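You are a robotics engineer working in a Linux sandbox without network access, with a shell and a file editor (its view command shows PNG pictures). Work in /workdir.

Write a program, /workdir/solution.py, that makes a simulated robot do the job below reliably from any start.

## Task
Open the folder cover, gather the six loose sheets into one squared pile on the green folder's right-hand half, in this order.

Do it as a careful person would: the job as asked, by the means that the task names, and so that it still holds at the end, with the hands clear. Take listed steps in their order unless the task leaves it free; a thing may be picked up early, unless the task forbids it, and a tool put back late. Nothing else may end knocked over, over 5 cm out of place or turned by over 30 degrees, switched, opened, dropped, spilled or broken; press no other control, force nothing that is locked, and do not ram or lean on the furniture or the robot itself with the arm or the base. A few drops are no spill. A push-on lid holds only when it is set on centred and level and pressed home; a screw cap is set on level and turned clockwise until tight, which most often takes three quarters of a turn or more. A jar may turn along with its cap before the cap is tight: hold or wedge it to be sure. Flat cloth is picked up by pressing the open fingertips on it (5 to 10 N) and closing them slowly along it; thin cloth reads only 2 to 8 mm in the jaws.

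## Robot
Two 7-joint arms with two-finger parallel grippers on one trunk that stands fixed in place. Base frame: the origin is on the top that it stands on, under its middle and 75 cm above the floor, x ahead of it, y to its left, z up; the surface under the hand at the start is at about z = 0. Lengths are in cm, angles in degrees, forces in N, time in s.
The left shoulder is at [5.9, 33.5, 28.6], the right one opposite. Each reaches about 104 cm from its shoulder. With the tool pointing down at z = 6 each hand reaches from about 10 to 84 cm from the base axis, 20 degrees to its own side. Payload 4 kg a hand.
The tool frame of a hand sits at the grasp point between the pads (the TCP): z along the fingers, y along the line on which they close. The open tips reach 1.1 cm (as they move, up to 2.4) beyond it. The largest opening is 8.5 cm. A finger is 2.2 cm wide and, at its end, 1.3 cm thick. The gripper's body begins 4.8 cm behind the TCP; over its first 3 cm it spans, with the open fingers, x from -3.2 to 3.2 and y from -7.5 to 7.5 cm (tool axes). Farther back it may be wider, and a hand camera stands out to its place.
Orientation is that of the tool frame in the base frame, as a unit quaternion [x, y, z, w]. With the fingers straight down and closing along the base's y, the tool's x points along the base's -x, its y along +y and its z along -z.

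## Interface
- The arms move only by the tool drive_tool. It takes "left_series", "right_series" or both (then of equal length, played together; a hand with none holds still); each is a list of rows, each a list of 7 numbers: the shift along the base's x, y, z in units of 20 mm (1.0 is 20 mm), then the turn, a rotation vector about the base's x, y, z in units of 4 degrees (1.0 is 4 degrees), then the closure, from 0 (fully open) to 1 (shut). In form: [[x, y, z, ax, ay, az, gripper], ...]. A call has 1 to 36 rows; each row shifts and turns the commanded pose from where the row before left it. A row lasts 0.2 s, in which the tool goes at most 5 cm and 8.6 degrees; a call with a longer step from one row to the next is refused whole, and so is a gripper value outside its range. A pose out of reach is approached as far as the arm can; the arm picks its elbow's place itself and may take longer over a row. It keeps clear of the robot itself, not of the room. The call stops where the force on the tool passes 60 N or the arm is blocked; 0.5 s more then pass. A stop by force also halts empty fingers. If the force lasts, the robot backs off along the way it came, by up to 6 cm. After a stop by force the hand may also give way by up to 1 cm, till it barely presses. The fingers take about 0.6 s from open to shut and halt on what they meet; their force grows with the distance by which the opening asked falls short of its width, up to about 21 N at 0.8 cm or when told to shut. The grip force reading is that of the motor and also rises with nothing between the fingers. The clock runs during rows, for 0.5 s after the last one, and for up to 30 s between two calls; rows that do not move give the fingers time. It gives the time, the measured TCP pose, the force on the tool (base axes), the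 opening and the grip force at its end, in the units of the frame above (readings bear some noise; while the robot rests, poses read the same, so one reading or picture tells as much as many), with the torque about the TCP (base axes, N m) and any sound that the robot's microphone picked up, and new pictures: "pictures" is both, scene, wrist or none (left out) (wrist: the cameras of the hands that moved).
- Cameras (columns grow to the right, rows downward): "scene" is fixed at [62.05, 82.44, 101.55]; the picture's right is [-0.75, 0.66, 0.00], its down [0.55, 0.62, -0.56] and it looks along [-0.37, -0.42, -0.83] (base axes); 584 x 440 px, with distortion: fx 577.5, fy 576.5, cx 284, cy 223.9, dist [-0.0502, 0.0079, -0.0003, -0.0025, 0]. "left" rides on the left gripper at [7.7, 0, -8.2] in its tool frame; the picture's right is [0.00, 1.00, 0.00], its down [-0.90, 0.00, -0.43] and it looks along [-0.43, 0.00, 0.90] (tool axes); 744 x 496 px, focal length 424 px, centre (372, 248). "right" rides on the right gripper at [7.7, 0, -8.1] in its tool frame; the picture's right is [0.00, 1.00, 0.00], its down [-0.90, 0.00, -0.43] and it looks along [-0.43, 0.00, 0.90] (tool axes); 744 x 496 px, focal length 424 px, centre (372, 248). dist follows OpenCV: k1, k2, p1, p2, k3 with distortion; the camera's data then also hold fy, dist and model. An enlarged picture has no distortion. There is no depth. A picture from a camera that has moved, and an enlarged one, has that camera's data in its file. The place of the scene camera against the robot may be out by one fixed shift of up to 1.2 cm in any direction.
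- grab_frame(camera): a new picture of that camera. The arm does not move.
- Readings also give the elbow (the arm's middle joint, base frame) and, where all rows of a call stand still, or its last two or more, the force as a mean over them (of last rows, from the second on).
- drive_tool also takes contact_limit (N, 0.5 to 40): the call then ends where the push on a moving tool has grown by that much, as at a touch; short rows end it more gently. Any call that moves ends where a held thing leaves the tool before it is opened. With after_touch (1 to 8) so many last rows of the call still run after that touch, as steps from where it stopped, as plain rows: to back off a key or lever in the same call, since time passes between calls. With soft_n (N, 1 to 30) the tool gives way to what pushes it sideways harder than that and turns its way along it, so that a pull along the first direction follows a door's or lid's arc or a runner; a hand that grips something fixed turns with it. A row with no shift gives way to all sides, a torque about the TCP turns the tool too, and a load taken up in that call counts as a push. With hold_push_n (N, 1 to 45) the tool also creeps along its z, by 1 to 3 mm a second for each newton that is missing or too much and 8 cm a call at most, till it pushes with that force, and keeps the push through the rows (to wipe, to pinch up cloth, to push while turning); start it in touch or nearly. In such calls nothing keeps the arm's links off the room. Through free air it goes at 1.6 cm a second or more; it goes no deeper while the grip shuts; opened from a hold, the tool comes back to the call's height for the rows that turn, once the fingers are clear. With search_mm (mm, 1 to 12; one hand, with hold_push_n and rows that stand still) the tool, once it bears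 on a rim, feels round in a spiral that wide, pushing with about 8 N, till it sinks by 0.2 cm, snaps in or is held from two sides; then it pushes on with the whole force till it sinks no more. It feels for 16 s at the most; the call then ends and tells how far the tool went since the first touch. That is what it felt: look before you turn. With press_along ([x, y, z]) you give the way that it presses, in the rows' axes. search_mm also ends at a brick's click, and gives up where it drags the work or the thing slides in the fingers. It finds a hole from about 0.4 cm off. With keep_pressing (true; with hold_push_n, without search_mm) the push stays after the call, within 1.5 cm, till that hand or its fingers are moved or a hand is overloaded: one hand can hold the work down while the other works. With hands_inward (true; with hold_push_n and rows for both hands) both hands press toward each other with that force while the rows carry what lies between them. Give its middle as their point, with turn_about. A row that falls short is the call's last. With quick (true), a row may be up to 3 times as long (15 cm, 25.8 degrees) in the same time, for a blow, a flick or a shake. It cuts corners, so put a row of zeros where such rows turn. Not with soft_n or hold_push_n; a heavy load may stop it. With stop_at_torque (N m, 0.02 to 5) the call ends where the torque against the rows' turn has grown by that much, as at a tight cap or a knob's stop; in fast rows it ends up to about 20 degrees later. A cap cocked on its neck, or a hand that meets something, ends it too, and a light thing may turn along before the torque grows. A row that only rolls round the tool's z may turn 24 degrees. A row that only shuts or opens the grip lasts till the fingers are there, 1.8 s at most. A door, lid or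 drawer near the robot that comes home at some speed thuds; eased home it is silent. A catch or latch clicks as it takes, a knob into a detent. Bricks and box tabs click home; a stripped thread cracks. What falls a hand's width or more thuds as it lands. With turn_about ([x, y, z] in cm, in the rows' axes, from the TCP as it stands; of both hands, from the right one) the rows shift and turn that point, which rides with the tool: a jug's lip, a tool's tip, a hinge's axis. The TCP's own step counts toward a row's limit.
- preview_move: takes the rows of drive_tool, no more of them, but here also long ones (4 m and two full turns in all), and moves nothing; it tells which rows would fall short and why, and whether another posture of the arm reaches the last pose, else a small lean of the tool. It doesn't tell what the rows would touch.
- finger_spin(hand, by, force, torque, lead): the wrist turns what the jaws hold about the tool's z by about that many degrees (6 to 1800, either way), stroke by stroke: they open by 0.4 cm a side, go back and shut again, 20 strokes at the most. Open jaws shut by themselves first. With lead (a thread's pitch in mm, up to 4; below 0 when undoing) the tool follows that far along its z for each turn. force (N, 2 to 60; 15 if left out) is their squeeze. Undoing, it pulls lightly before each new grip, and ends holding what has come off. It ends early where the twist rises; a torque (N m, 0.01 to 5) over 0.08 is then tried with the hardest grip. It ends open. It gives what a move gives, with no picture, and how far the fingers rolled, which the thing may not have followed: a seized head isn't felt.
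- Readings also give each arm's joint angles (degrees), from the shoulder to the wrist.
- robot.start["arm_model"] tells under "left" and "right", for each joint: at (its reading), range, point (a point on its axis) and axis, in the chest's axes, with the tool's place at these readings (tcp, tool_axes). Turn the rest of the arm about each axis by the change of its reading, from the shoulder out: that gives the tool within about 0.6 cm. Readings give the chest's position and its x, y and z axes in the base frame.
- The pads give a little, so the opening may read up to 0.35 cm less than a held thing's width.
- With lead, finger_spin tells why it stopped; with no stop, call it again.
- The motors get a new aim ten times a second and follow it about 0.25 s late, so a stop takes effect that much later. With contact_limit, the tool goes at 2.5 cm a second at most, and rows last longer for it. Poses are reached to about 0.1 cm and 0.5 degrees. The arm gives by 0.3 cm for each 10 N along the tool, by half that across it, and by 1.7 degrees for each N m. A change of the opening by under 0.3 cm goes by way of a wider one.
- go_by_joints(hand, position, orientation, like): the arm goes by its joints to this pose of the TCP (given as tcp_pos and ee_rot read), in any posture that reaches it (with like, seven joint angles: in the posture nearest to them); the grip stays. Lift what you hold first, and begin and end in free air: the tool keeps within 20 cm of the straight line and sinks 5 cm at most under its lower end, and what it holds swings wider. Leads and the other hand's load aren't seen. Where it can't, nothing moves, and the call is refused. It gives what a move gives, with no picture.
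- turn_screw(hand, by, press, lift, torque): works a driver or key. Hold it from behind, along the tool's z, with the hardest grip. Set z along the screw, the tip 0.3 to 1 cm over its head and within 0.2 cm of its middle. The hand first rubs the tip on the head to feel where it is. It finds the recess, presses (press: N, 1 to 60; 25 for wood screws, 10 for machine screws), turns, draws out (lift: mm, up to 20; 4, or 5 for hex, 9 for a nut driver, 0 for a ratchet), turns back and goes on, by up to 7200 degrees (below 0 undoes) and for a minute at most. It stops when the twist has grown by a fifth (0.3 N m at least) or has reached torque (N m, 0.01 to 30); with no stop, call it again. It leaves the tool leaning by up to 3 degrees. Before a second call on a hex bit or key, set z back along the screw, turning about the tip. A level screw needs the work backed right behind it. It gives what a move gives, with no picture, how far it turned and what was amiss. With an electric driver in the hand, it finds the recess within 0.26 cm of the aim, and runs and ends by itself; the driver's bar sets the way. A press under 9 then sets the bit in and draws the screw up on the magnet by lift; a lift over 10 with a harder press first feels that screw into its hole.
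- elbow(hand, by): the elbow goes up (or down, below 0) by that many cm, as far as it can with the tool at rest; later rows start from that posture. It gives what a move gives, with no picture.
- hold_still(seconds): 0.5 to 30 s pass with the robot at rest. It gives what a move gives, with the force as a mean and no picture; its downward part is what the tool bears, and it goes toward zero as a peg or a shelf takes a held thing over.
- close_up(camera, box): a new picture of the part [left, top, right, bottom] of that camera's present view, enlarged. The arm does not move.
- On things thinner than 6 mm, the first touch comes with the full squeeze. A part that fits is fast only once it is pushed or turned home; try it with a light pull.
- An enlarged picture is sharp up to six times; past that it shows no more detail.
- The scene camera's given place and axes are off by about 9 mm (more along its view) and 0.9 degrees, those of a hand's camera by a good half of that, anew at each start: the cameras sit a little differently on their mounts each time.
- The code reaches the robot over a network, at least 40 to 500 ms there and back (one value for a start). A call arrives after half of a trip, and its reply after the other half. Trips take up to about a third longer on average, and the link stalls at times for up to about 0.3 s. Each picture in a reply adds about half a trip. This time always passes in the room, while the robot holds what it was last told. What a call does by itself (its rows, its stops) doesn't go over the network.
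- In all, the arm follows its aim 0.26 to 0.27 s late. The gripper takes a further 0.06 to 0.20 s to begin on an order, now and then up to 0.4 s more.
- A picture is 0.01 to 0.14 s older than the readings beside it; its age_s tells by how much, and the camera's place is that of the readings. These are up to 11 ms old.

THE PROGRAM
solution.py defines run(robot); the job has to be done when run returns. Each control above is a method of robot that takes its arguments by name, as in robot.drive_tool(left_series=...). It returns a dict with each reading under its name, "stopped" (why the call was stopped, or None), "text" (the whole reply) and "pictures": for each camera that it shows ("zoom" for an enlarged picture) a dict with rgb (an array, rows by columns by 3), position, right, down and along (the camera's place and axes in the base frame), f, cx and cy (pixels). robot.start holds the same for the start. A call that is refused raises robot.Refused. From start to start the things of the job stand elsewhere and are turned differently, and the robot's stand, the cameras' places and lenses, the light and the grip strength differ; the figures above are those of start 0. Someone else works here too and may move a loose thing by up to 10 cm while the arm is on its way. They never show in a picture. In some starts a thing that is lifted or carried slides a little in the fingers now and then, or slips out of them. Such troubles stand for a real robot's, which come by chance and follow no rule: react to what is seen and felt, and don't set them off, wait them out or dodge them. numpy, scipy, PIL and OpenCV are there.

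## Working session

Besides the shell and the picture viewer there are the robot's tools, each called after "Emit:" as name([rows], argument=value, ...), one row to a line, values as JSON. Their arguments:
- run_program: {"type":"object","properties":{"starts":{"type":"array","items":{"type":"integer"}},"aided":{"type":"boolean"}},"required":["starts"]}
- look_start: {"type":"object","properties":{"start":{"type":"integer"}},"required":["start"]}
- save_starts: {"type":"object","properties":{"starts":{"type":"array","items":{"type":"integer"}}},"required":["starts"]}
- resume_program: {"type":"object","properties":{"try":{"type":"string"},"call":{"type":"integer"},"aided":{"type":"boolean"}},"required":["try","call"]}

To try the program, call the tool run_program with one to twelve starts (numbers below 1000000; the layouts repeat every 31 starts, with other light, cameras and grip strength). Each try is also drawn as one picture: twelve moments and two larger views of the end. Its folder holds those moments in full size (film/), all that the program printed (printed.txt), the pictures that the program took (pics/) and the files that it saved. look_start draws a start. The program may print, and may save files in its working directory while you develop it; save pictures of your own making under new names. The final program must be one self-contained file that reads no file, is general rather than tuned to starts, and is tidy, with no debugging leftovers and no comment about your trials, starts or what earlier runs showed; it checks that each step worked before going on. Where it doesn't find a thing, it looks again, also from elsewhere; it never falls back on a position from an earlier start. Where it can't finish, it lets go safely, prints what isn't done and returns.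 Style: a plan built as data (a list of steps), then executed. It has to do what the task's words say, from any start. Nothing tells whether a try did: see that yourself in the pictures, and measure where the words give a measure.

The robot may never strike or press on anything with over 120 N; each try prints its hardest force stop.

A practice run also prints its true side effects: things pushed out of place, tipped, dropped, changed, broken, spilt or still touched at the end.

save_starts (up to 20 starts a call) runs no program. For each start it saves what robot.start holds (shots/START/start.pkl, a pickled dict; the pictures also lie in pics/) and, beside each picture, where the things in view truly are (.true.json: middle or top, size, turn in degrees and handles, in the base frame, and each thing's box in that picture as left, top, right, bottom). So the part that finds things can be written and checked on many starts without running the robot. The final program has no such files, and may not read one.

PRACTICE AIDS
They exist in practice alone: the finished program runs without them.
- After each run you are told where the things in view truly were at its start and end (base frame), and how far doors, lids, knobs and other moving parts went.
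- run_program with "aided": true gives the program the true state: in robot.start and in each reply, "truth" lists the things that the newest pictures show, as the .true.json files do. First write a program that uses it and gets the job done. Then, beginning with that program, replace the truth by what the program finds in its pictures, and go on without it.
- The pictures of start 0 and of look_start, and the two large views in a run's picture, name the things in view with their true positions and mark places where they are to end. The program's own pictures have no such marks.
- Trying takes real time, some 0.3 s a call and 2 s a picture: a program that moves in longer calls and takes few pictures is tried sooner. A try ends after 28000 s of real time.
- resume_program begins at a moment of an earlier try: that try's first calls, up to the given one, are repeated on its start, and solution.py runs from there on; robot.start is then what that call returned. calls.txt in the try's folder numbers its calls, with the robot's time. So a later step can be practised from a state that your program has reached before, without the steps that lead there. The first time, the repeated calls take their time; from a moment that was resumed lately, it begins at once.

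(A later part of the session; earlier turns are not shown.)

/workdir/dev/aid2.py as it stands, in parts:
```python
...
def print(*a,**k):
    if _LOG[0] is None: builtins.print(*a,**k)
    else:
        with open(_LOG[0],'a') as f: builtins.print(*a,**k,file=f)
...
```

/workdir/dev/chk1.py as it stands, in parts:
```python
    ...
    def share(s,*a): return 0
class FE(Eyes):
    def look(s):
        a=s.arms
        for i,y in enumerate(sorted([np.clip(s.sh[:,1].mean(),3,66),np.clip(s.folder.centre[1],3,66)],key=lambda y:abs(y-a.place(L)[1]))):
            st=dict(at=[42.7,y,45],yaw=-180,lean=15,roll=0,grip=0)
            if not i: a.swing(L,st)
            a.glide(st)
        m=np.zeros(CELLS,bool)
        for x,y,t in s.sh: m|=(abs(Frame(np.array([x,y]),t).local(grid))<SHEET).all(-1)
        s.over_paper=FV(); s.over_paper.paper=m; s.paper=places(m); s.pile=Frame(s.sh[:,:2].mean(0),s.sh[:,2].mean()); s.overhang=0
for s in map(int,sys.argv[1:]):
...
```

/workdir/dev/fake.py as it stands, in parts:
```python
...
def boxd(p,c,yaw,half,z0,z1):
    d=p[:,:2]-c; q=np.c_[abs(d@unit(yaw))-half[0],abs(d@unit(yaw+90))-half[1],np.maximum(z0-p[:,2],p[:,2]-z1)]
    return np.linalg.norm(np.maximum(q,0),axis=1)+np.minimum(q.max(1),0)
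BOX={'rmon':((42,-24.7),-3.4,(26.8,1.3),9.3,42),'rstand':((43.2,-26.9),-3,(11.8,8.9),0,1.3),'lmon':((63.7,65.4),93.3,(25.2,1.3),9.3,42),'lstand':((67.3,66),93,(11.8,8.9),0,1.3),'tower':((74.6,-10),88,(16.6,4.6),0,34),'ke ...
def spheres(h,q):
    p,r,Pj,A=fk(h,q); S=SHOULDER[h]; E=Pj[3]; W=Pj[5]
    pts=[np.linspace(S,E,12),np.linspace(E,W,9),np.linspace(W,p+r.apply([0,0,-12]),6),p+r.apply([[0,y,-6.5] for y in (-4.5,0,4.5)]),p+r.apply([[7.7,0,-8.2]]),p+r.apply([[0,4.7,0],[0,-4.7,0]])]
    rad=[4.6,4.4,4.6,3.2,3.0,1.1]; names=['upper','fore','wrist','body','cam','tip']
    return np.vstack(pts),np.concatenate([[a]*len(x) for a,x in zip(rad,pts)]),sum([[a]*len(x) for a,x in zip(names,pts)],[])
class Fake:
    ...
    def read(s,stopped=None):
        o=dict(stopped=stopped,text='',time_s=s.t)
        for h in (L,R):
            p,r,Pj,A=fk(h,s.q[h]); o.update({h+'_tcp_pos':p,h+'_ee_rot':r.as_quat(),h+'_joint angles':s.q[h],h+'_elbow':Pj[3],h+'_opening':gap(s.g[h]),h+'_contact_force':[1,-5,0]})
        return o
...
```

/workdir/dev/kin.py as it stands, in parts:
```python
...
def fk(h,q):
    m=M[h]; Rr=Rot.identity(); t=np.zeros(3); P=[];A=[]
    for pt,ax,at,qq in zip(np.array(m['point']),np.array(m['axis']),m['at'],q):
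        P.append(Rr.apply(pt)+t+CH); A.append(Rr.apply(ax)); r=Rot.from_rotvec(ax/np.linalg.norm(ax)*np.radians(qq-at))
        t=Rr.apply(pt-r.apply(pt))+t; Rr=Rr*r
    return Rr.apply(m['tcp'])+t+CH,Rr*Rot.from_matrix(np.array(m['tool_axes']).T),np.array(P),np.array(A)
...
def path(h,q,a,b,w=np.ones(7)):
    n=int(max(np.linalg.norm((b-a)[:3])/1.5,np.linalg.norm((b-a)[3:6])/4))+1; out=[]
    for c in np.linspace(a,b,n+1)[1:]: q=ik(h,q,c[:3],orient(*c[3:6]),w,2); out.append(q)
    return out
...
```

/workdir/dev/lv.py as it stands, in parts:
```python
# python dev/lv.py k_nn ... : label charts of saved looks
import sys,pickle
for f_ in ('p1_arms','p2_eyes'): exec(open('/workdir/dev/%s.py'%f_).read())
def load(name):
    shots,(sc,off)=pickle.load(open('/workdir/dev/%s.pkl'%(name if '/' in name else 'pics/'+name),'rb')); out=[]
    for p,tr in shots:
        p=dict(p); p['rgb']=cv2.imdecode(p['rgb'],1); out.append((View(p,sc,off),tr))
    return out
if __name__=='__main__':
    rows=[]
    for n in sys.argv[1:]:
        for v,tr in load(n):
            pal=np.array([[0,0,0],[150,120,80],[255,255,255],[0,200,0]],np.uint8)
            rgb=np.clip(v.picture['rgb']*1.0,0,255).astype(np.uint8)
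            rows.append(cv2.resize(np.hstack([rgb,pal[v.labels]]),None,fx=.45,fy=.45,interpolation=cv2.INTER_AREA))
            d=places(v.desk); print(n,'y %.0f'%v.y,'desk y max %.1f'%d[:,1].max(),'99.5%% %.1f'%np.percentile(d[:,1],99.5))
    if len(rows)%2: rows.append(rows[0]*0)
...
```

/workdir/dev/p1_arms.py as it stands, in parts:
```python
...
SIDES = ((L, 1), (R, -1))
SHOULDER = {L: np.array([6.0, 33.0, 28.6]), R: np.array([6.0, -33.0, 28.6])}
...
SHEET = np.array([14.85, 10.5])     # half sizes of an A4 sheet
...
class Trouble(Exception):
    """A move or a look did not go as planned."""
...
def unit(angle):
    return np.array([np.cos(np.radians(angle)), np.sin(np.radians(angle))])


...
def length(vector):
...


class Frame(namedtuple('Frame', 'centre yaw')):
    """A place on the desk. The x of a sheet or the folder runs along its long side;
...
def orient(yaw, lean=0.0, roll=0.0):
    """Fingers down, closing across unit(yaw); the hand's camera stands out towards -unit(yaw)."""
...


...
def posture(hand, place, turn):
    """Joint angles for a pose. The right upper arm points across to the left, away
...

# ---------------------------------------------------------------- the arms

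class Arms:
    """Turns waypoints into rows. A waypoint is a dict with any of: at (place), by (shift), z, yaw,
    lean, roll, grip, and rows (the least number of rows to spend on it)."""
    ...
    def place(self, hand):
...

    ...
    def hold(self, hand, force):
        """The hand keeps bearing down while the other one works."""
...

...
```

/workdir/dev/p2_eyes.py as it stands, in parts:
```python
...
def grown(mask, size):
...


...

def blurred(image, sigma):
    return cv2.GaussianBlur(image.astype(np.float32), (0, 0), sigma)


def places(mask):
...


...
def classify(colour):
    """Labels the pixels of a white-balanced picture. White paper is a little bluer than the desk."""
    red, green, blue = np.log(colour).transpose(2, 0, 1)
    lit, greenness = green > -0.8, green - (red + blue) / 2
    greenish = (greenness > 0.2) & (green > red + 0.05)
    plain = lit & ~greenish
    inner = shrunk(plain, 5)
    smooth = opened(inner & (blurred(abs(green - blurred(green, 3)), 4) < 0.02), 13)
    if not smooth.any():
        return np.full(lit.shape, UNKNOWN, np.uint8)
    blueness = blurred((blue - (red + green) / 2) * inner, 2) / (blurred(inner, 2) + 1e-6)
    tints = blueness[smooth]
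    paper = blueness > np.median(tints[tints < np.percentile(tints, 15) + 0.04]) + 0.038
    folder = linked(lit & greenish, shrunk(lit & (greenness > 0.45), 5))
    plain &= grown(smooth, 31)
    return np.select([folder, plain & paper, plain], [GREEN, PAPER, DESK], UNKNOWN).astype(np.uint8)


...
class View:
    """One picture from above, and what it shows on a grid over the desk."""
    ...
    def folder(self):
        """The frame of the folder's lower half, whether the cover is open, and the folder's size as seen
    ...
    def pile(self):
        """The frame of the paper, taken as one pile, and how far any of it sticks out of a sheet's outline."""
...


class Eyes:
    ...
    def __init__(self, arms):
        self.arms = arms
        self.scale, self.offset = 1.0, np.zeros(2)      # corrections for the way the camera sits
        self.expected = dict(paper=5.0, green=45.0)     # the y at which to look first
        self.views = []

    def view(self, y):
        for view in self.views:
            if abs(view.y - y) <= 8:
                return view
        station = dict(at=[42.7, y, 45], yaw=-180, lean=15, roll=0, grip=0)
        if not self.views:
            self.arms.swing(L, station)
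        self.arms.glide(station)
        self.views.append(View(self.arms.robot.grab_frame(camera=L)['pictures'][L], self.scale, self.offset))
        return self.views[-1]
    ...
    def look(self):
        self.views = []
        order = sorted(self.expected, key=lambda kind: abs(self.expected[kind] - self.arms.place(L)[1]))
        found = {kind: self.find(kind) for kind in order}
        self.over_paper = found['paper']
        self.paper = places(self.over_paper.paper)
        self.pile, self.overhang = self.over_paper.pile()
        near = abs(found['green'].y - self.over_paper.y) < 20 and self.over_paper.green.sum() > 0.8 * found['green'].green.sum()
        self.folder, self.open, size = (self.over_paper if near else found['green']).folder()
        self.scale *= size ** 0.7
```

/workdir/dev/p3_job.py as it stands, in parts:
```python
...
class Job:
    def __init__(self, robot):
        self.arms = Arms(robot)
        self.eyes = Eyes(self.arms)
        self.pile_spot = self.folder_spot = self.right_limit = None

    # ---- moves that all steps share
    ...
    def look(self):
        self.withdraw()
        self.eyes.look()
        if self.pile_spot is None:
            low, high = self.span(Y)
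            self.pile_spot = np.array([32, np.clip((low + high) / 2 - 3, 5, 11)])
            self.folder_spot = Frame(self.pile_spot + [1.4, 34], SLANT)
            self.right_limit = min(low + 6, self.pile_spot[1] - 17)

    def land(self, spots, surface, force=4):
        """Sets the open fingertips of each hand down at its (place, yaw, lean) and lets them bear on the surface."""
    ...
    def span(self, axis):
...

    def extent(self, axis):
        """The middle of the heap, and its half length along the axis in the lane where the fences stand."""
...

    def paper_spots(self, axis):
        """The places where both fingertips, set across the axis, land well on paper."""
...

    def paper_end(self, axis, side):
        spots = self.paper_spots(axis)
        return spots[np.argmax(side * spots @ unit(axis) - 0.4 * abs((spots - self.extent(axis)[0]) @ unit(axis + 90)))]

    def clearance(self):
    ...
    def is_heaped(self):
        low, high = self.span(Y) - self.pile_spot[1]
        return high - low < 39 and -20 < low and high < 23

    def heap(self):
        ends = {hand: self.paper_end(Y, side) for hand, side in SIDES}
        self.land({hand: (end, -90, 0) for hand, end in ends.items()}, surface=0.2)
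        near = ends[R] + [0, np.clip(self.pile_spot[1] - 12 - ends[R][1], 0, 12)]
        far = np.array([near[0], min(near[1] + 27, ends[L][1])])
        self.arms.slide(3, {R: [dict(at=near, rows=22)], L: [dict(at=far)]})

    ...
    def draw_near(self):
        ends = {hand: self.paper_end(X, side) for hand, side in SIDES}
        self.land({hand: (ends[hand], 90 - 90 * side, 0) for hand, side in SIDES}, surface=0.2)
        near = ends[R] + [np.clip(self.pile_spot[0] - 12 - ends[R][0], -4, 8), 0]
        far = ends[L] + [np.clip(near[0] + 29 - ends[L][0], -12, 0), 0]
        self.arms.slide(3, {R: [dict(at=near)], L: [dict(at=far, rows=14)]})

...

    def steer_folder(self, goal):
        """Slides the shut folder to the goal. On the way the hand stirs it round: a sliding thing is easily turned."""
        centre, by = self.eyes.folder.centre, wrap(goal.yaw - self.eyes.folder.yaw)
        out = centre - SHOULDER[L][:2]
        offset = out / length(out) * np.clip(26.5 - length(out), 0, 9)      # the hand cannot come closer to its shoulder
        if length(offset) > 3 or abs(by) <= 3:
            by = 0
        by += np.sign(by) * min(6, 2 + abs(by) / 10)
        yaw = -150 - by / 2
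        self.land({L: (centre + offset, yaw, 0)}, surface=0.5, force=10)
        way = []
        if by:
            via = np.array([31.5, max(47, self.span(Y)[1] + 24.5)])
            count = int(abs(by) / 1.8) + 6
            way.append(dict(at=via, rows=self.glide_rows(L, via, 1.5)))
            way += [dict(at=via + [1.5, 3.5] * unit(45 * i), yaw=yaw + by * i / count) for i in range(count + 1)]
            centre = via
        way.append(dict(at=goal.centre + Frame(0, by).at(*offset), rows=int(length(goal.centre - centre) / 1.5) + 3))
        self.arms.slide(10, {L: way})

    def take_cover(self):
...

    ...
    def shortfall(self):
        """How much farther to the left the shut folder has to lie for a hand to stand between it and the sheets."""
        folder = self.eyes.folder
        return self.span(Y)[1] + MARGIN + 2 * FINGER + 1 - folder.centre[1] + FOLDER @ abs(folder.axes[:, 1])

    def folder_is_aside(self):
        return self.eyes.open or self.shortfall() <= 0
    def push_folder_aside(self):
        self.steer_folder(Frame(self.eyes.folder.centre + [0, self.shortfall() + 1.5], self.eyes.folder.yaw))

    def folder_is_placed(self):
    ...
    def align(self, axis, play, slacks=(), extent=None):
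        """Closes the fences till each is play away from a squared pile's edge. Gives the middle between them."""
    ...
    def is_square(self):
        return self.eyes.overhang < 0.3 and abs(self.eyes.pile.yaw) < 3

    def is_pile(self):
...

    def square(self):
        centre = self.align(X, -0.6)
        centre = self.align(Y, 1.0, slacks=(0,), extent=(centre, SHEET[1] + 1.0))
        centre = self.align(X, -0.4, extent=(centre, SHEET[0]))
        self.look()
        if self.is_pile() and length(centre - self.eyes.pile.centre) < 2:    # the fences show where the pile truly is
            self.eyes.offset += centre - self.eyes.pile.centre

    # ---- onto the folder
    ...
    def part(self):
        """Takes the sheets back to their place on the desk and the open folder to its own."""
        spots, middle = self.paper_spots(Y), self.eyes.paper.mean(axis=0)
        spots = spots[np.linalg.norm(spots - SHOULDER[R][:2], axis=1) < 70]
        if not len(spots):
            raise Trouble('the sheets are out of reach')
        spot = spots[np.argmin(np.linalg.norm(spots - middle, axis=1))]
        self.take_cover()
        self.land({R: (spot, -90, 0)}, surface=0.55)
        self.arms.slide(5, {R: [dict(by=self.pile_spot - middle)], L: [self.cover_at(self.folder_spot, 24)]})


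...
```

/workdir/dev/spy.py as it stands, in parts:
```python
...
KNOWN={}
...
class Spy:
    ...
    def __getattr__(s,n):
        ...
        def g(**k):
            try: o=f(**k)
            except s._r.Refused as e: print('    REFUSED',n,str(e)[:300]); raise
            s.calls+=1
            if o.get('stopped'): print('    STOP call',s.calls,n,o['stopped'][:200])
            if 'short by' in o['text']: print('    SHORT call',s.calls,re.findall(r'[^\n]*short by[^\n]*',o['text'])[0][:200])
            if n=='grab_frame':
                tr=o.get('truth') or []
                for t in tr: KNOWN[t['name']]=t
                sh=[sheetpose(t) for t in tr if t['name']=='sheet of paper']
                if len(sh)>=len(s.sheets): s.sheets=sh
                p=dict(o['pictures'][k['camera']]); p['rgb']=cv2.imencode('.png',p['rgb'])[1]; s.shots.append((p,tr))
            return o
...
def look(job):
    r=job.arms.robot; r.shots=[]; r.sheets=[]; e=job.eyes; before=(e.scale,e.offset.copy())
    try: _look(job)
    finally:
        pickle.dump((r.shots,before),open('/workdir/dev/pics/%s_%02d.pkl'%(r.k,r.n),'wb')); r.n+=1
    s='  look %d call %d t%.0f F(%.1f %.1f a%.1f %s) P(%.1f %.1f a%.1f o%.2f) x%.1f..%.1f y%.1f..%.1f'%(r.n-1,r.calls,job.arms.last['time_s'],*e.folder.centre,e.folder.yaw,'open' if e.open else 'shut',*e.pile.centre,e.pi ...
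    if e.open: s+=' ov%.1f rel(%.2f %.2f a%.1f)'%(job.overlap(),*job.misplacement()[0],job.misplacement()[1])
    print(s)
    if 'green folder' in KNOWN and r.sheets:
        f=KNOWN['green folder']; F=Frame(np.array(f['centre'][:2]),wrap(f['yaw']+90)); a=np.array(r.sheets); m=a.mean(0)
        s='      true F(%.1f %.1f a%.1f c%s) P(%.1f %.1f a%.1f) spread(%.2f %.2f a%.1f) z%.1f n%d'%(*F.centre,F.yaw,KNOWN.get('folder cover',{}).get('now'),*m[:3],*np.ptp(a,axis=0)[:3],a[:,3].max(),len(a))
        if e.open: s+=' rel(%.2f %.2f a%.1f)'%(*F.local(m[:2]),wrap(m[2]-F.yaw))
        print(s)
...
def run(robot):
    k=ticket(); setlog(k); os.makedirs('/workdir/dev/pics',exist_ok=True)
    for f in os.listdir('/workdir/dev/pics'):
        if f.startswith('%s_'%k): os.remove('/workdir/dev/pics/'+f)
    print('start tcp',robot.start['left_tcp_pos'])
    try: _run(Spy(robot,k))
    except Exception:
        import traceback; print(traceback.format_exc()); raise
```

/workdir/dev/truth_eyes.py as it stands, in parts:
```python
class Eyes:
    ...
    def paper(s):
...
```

View /workdir/dev/v.png

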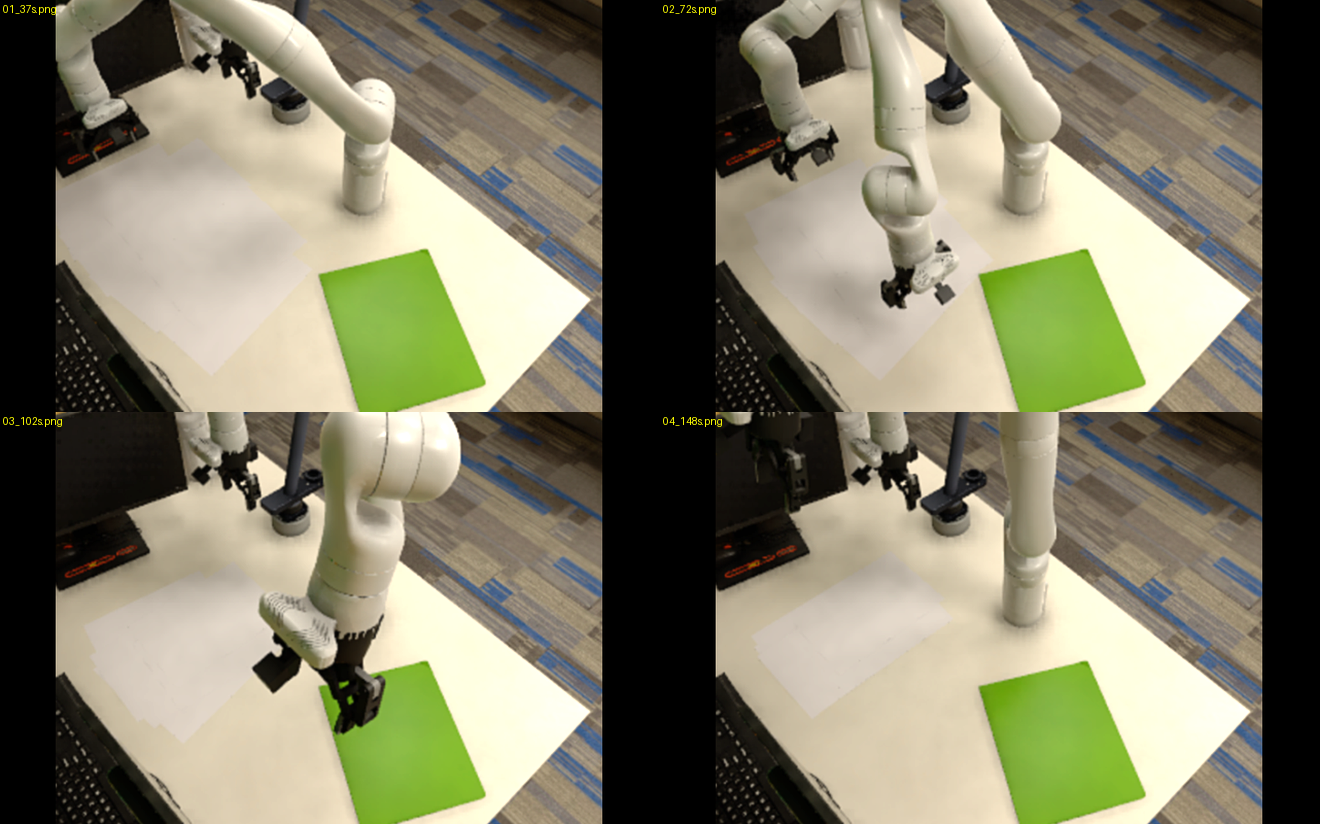

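```bash
cd /workdir && python - <<'EOF'
exec(open('/workdir/dev/fake.py').read())
exec(open('/workdir/dev/p1_arms.py').read())
def cl(q):
    p,r,n=spheres(R,np.array(q,float)); c,yaw,half,z0,z1=BOX['rmon']; d=boxd(p,np.array(c),yaw,half,z0,z1)-r
    return '%s mon %.1f %s pole %.1f tcp %s'%(np.round(q),d.min(),n[d.argmin()],(np.linalg.norm(p[:,:2],axis=1)-1.8-r).min(),fk(R,np.array(q,float))[0].round())
q0=posture(R,np.array([14,0,18.]),orient(180)); print(cl(q0))
for pl,yaw in (((43,2.5,9),-90),((50,0,9),-90),((33,-5,9),-90),((14,11,9),180),((35,25,9),-90),((30,12,9),-90)):
    q=posture(R,np.array(pl,float),orient(yaw)); print(pl,cl(q))
q=posture(R,np.array([46,1,9.]),orient(-90))
for t in np.linspace(0,1,7): print(cl(np.array(q0)*(1-t)+np.array(q)*t))
EOF
cat dev/kin.py | head -40; grep -n "def travel" -A32 dev/motion.py
```

```text
[ 82.  14.   7. 117.  -2.  49. -74.] mon 5.3 upper pole 7.2 tcp [14.  0. 18.]
(43, 2.5, 9) [ 82.  74.  90.  90. -74.  90.  98.] mon 2.8 upper pole 5.4 tcp [44.  3.  8.]
(50, 0, 9) [ 71.  75.  88.  81. -75.  91. 100.] mon 0.4 upper pole 10.8 tcp [51. -0.  8.]
(33, -5, 9) [ 83.  41.  56. 115. -45.  49.  88.] mon 3.0 upper pole 5.1 tcp [34. -4.  8.]
(14, 11, 9) [ 83.  34.   5. 104.  -4.  42. -76.] mon 3.3 upper pole 5.0 tcp [14. 11.  9.]
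(35, 25, 9) [ 83.  68.  60.  53. -54.  81.  51.] mon 3.1 upper pole 4.3 tcp [36. 25.  8.]
(30, 12, 9) [ 83.  45.  36.  91. -31.  54.  53.] mon 3.1 upper pole 4.4 tcp [30. 13.  8.]
[ 82.  14.   7. 117.  -2.  49. -74.] mon 5.3 upper pole 7.2 tcp [14.  0. 18.]
[ 81.  24.  21. 112. -14.  56. -45.] mon 3.8 upper pole 10.3 tcp [18. -1. 15.]
[ 80.  34.  34. 107. -26.  63. -16.] mon 2.9 upper pole 7.9 tcp [22. -1. 12.]
[ 80.  44.  48. 102. -38.  70.  13.] mon 2.3 upper pole 6.3 tcp [28. -1.  9.]
[ 79.  54.  62.  97. -50.  76.  42.] mon 2.1 upper pole 6.7 tcp [34. -1.  8.]
[ 78.  64.  75.  92. -62.  83.  71.] mon 1.9 upper pole 7.2 tcp [41. -0.  7.]
[ 77.  74.  89.  87. -74.  90. 100.] mon 1.8 upper pole 7.8 tcp [47.  1.  8.]
import pickle,numpy as np
exec(open('/workdir/dev/motion.py').read())
M={R:{'at': [51.72, 24.74, 2.9, 60.34, -1.22, 94.87, 130.78],'point': [[6.0, -33.0, -12.83], [6.42, -33.33, 0.0], [12.38, -26.82, 19.11], [17.35, -19.49, 38.2], [30.44, -3.35, 39.99], [37.32, 4.65, 40.9], [37.32, 4.68, 24.16]], 'axis': [[0.0, 0.0, 1.0], [-0.785, 0.6195, 0.0], [-0.2593, -0.3285, -0.9082], [-0.7556, 0.6547, -0.0211], [-0.651, -0.7542, -0.0863], [-0.757, 0.6534, 0.0001], [-0.0008, -0.0011, 1.0]], 'tcp': [37.33, 4.7, 9.95], 'tool_axes': [[-1.0, 0.0004, -0.0008], [0.0004, 1.0, 0.0011], [0.0008, 0.0011, -1.0]]}}
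M[L]=dict(at=M[R]['at'],point=np.array(M[R]['point'])*[1,-1,1],axis=np.array(M[R]['axis'])*[-1,1,-1],tcp=np.array(M[R]['tcp'])*[1,-1,1],tool_axes=np.diag([-1.,1,-1]))
CH=np.array([0,0,28.55])
def fk(h,q):
    m=M[h]; Rr=Rot.identity(); t=np.zeros(3); P=[];A=[]
    for pt,ax,at,qq in zip(np.array(m['point']),np.array(m['axis']),m['at'],q):
        P.append(Rr.apply(pt)+t+CH); A.append(Rr.apply(ax)); r=Rot.from_rotvec(ax/np.linalg.norm(ax)*np.radians(qq-at))
        t=Rr.apply(pt-r.apply(pt))+t; Rr=Rr*r
    return Rr.apply(m['tcp'])+t+CH,Rr*Rot.from_matrix(np.array(m['tool_axes']).T),np.array(P),np.array(A)
def ik(h,q,p,r,w=np.ones(7),it=3):
    q=np.array(q,float)
    for _ in range(it):
        p0,r0,P,A=fk(h,q); J=np.vstack([np.cross(A,p0-P).T/100,A.T]); e=np.r_[(p-p0)/100,(r*r0.inv()).as_rotvec()]
        q+=np.degrees(w*(J.T@np.linalg.solve(J*w@J.T+1e-5*np.eye(6),e)))
    return q
def path(h,q,a,b,w=np.ones(7)):
    n=int(max(np.linalg.norm((b-a)[:3])/1.5,np.linalg.norm((b-a)[3:6])/4))+1; out=[]
    for c in np.linspace(a,b,n+1)[1:]: q=ik(h,q,c[:3],orient(*c[3:6]),w,2); out.append(q)
    return out
if __name__=='__main__':
    np.set_printoptions(precision=1,suppress=True,linewidth=200)
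    seq=[([37.33,4.67,38.55,0],[51.7,24.7,2.9,60.3,-1.2,94.9,130.8]),([33,10,36,-90],[68.1,27.6,19.2,61.6,-8.7,92.2,38.7]),None,([33,10,36,-90],[89.2,36.5,67.2,62.7,-33.8,99.5,57.0]),
    ([38,0,10,-90],[81.3,45.8,57.9,101.9,-45.1,59.0,84.3]),([38,-5,5,-270],[86.2,68.6,84.5,111.6,-71.8,77.4,-67.7]),([20,9,5,0],[97.2,42.9,39.0,108.0,-38.7,42.8,143.8]),([20,9,5,-180],[105.5,48.7,54.2,108.1,-51.1,51.5,-25.8]),([33,20,5,0],[67.5,52.7,8.8,72.5,-8.6,55.1,122.9]),([27,26,8,8],[73.9,54.8,7.9,61.9,-7.0,63.6,121.7]),([33,30,5,-270],[82.5,72.6,57.0,43.4,-53.8,81.9,-137.1]),([38,-5,5,-270],[77.8,49.7,59.0,112.2,-55.8,52.5,-79.1]),([38,-5,5,-90],[49.6,37.2,12.7,110.5,-14.0,33.7,62.6]),([25,0,30,-90],[72.4,10.4,14.9,96.6,-2.7,73.3,33.3])]
    for s,e in zip(seq,seq[1:]):
        if s and e: print(e[0],path(R,s[1],np.r_[s[0],0,0],np.r_[e[0],0,0])[-1],np.array(e[1]))
138:    def travel(self, **points):
139-        """Goes through free air to a waypoint for each hand, arriving with the elbow where it is clear
140-        of the room. A hand that finds its way barred lets the other go first."""
141-        waiting = list(points)
142-        for _ in range(2 * len(points) - 1):
143-            hand = waiting.pop(0)
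144-            new = self.target(self.aim[hand], points[hand])
145-            turn = orient(*new[3:6])
146-            if hand == L:
147-                self.lead_in(new[:2])
148-            try:
149-                self.last = self.robot.go_by_joints(hand=hand, position=new[:3].tolist(), orientation=turn.as_quat().tolist(),
150-                                                    like=posture(hand, new[:3], turn))
151-                self.resync(hand)
152-            except self.robot.Refused as e:
153-                print('REFUSED', hand, new, e)
154-                waiting.append(hand)
155-            if not waiting:
156-                return
157-        self.move(**{hand: [points[hand]] for hand in waiting})
158-
159-
160-def posture(hand, place, turn):
161-    """Joint angles for a pose. The right upper arm points across to the left, away
162-    from what stands beside its shoulder; the left elbow is uppermost."""
163-    mirror = np.diag([1, 1 if hand == R else -1, 1])
164-    tool = Rot.from_matrix(mirror @ turn.as_matrix() @ mirror)
165-    wrist = mirror @ (place - SHOULDER[hand]) - tool.apply([0, 0, HAND])
166-    span = np.linalg.norm(wrist)
167-    axis = wrist / span
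168-    side = np.cross([0, 0, 1], axis) / np.hypot(*axis[:2])
169-    along = min((span ** 2 + UPPER_ARM ** 2 - FOREARM ** 2) / (2 * span), UPPER_ARM)
170-    elbows = [axis * along + np.sqrt(UPPER_ARM ** 2 - along ** 2) * (unit(a) @ [np.cross(axis, side), side])
```

```bash
cd /workdir && python - <<'EOF'
def sub(p,pairs):
    s=open(p).read()
    for a,b in pairs:
        assert s.count(a)==1,(s.count(a),a)
        s=s.replace(a,b)
    open(p,'w').write(s)
open('/workdir/dev/sub.py','w').write('''def sub(p,pairs):
    p='/workdir/dev/'+p; s=open(p).read()
    for a,b in pairs:
        assert s.count(a)==1,(s.count(a),a)
        s=s.replace(a,b)
    open(p,'w').write(s)
''')
sub('/workdir/dev/p1_arms.py',[("""

# ---------------------------------------------------------------- the arms
""","""

def overreach(spots):
    \"\"\"How far these places lie beyond those that the right hand gets to with its upper arm pointing left.\"\"\"
    out = spots - SHOULDER[R][:2]
    return np.maximum(out @ unit(-7) - 28, np.linalg.norm(out, axis=1) - 70).clip(0)


# ---------------------------------------------------------------- the arms
""")])
sub('/workdir/dev/p2_eyes.py',[
("""    plain &= grown(smooth, 31)
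""","""    plain &= grown(smooth, 31)
    plain &= largest(grown(plain | folder, 7))
"""),
("""def blurred(image""","""def largest(mask):
    pieces = cv2.connectedComponents(mask.astype(np.uint8))[1]
    return pieces == np.bincount(pieces[mask]).argmax()


def blurred(image"""),
("""        self.views = []
        order = sorted(self.expected, key=lambda kind: abs(self.expected[kind] - self.arms.place(L)[1]))
""","""        self.views = []
        self.scale *= self.measure() ** 0.7

    def correct(self, error):
        self.offset -= error
        self.views = [View(view.picture, view.scale, self.offset) for view in self.views]
        self.measure()

    def measure(self):
        order = sorted(self.expected, key=lambda kind: abs(self.expected[kind] - self.arms.place(L)[1]))
"""),
("""        self.scale *= size ** 0.7""","""        self.desk_end = np.percentile(places(found['green'].desk)[:, 1], 99.5)
        return size"""),
("""        self.scale *= self.measure() ** 0.7
""","""        size = self.measure()
        self.scale *= size ** 0.7
"""),
])
sub('/workdir/dev/p3_job.py',[
("""        self.pile_spot = self.folder_spot = self.right_limit = None
""","""        self.pile_spot = self.folder_spot = self.right_limit = self.fenced = None
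"""),
("""        self.eyes.look()
        if self.pile_spot is None:""","""        self.eyes.look()
        if self.fenced is not None and self.is_pile() and length(self.eyes.pile.centre - self.fenced) < 2:
            self.eyes.correct(self.eyes.pile.centre - self.fenced)      # the fences tell where the pile truly is
        self.fenced = None
        if self.pile_spot is None:"""),
("""        centre = self.align(X, -0.4, extent=(centre, SHEET[0]))
        self.look()
        if self.is_pile() and length(centre - self.eyes.pile.centre) < 2:    # the fences show where the pile truly is
            self.eyes.offset += centre - self.eyes.pile.centre
""","""        self.fenced = self.align(X, -0.4, extent=(centre, SHEET[0]))
"""),
("""    def paper_end(self, axis, side):
        spots = self.paper_spots(axis)
        return spots[np.argmax(side * spots @ unit(axis) - 0.4 * abs((spots - self.extent(axis)[0]) @ unit(axis + 90)))]
""","""    def paper_end(self, axis, side, hand=None):
        spots = self.paper_spots(axis)
        aside = abs((spots - self.extent(axis)[0]) @ unit(axis + 90))
        return spots[np.argmax(side * spots @ unit(axis) - 0.4 * aside - 3 * overreach(spots) * (hand == R))]

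    def paper_near(self, point):
        \"\"\"The nearest place where the right hand can press on paper.\"\"\"
        spots = self.paper_spots(Y)
        return spots[np.argmin(np.linalg.norm(spots - point, axis=1) + 3 * overreach(spots))]
"""),
("""        low, high = self.span(Y) - self.pile_spot[1]
        return high - low < 39 and -20 < low and high < 23
""","""        low, high = self.span(Y)
        return high - low < 39 and low > self.pile_spot[1] - 20
"""),
("ends = {hand: self.paper_end(Y, side) for hand, side in SIDES}","ends = {hand: self.paper_end(Y, side, hand) for hand, side in SIDES}"),
("ends = {hand: self.paper_end(X, side) for hand, side in SIDES}","ends = {hand: self.paper_end(X, side, hand) for hand, side in SIDES}"),
("""    def steer_folder(self, goal):
        \"\"\"Slides the shut folder to the goal. On the way the hand stirs it round: a sliding thing is easily turned.\"\"\"
""","""    def steer_folder(self, goal, anchor=None):
        \"\"\"Slides the shut folder to the goal. On the way the hand stirs it round: a sliding thing is easily turned.
        Meanwhile the right hand holds the sheets down at the anchor.\"\"\"
"""),
("""        self.land({L: (centre + offset, yaw, 0)}, surface=0.5, force=10)
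        way = []
""","""        self.land({L: (centre + offset, yaw, 0)}, surface=0.5, force=10)
        if anchor is not None:
            self.land({R: (anchor, -90, 0)}, surface=0.2)
            self.arms.hold(R, 15)
        way = []
"""),
("""        self.steer_folder(Frame(self.eyes.folder.centre + [0, self.shortfall() + 1.5], self.eyes.folder.yaw))
""","""        folder = self.eyes.folder
        by = min(self.shortfall() + 1.5, self.eyes.desk_end - 9 - folder.centre[1])
        self.steer_folder(Frame(folder.centre + [0, by], folder.yaw), anchor=self.paper_near(folder.centre + [4, -26]))
"""),
("""        spots, middle = self.paper_spots(Y), self.eyes.paper.mean(axis=0)
        spots = spots[np.linalg.norm(spots - SHOULDER[R][:2], axis=1) < 70]
        if not len(spots):
            raise Trouble('the sheets are out of reach')
        spot = spots[np.argmin(np.linalg.norm(spots - middle, axis=1))]
        self.take_cover()
        self.land({R: (spot, -90, 0)}, surface=0.55)
""","""        middle = self.eyes.paper.mean(axis=0)
        self.take_cover()
        self.land({R: (self.paper_near(middle), -90, 0)}, surface=0.55)
"""),
("return self.eyes.overhang < 0.3 and","return self.eyes.overhang < 0.38 and"),
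])
sub('/workdir/dev/spy.py',[
("""            s.calls+=1
""","""            s.calls+=1
            if n!='grab_frame':
                with open('/workdir/dev/joints%s.txt'%s.k,'a') as h: h.write(' '.join(map(str,[s.calls,o['time_s'],int(n=='drive_tool'),*o['left_joint angles'],*o['right_joint angles'],*o['left_tcp_pos'],*o['right_tcp_pos'],*o['left_contact_force'],*o['right_contact_force']]))+'\\n')
"""),
("""    print('start tcp',robot.start['left_tcp_pos'])
""","""    print('start tcp',robot.start['left_tcp_pos']); open('/workdir/dev/joints%s.txt'%k,'w').close()
"""),
("""        print(s)
Job.look""","""        m=KNOWN.get('right monitor screen'); m=m and (m['centre'],m['now'])
        m2=KNOWN.get('left monitor screen'); m2=m2 and (m2['centre'],m2['now'])
        if (m,m2)!=KNOWN.get('_m'): s+=' MON %s %s'%(m,m2); KNOWN['_m']=(m,m2)
        print(s)
Job.look"""),
])
EOF
python dev/lv.py 1_14 >/dev/null && python - <<'EOF'
import sys; sys.path.insert(0,'/workdir/dev')
from lv import *
for v,tr in load('1_14'): p=places(v.paper); print(v.y,p.min(0),p.max(0),places(v.desk)[:,1].max())
EOF
sed -i 's/s.overhang=0$/s.overhang=0; s.desk_end=83/' dev/chk1.py; python dev/chk1.py 0 6 28 2>&1 | grep -v part | cut -c1-160
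```

```text
10.69 [15.625 11.375] [45.625 33.125] 65.125
22.26 [15.625 11.375] [45.5 33. ] 76.0
50.39 [15.5  11.75] [45.25  33.125] 83.75
start 0 (0, 0)
   fetch 19;   heap 27;   narrow 28;   place_folder 37;   open_cover 59;   draw_near 27;   shorten 28;   straighten 48;Traceback (most recent call last):
  File "/workdir/dev/chk1.py", line 49, in <module>
    do('straighten',a); do('square'); do('place_folder')
                        ~~^^^^^^^^^^
  File "/workdir/dev/chk1.py", line 29, in do
    f.tag=name+'.look'; j.look(); print('   %s %.0f'%(name,f.t-t),end=';')
                        ~~~~~~^^
  File "<string>", line 32, in look
  File "<string>", line 181, in correct
  File "<string>", line 185, in measure
  File "<string>", line 163, in find
  File "<string>", line 156, in view
AttributeError: 'Fake' object has no attribute 'grab_frame'
```

```bash
cd /workdir && sed -i 's/^class FE(Eyes):/class FE(Eyes):\n    def correct(s,e): pass/' dev/chk1.py; python dev/chk1.py 0 6 28 2>&1 | grep -v part | cut -c1-160 | grep -v "straighten'\|square'"
cat > dev/jc.py <<'EOF'
# clearance of logged joints: python dev/jc.py k start [limit]
import sys
exec(open('/workdir/dev/fake.py').read()); exec(open('/workdir/dev/p1_arms.py').read())
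def offset(s): return (0,0) if s in (0,25) else (5,-20) if s in (15,26) else (-5,-20) if s==28 else (0,-20) if s in (6,9,10,13,16,19,27) else (5,5)
off=np.array(offset(int(sys.argv[2])%31)); lim=float(sys.argv[3]) if len(sys.argv)>3 else 2
J=np.loadtxt('/workdir/dev/joints%s.txt'%sys.argv[1])
for r in J:
    out=[]; SP={}
    for h,q,p0 in ((L,r[3:10],r[17:20]),(R,r[10:17],r[20:23])):
        p,rad,n=SP[h]=spheres(h,q)
        for name,(c,yaw,half,z0,z1) in BOX.items():
            d=boxd(p,np.array(c)+off,yaw,half,z0,z1)-rad
            if d.min()<lim: out.append('%s %s %s %.1f q%s at%s'%(h[0],n[d.argmin()],name,d.min(),q.round().astype(int).tolist(),p0.round().astype(int).tolist()))
    if out: print(int(r[0]),'t%.0f'%r[1],'rows' if r[2] else 'swing',' | '.join(out))
EOF
rm -f dev/counter
```

```text
start 0 (0, 0)
   fetch 19;   heap 27;   narrow 28;   place_folder 37;   open_cover 59;   draw_near 27;   shorten 28;   straighten 48;   square 65;   place_folder 19;   enter 
   ('start', 'r rmon') (1.5, ('upper', [14.0, 0.0, 18.0]))
   ('open_cover', 'arms') (1.5, ('wrist', 'cam', [37.0, 52.0, 22.0], [22.0, 47.0, 26.0]))
   ('open_cover', 'r rmon') (0.0, ('upper', [24.0, 36.0, 10.0]))
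   ('open_cover.look', 'r rmon') (2.4, ('upper', [14.0, 0.0, 18.0]))
   ('shorten', 'r rmon') (2.0, ('upper', [14.0, 11.0, 2.0]))
   ('slide_home', 'r rmon') (1.7, ('upper', [35.0, 25.0, 2.0]))
   ('slide_home.look', 'r rmon') (1.7, ('upper', [14.0, 0.0, 18.0]))
   time 488 calls 212
start 6 (0, -20)
   fetch 21;   heap 26;   push_folder_aside 29;   narrow 27;   place_folder 37;   open_cover 59;   draw_near 27;   shorten 28;   straighten 48;   square 65;   p
   ('heap.look', 'r pole') (1.5, ('upper', [14.0, 0.0, 18.0]))
   ('place_folder', 'l joint') (2.4, (np.int64(4), 141, [30.0, 45.0, 2.0]))
   ('open_cover', 'arms') (1.5, ('wrist', 'cam', [37.0, 46.0, 22.0], [22.0, 41.0, 26.0]))
   time 517 calls 228
start 28 (-5, -20)
   fetch 21;   heap 26;   push_folder_aside 29;   narrow 27;   place_folder 41;   open_cover 59;   draw_near 27;   shorten 28;   straighten 48;   square 65;   p
   ('start', 'r joint') (1.2, (np.int64(6), 114, [37.0, 6.0, 40.0]))
   ('heap', 'r pole') (1.5, ('upper', [34.0, -8.0, 2.0]))
   ('heap.look', 'r pole') (-0.2, ('upper', [34.0, -8.0, 9.0]))
   ('narrow', 'r pole') (1.4, ('upper', [33.0, -10.0, 9.0]))
   ('narrow.look', 'r pole') (1.4, ('upper', [14.0, 0.0, 18.0]))
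   ('open_cover', 'arms') (1.5, ('wrist', 'cam', [37.0, 46.0, 22.0], [22.0, 41.0, 26.0]))
   time 524 calls 230
```

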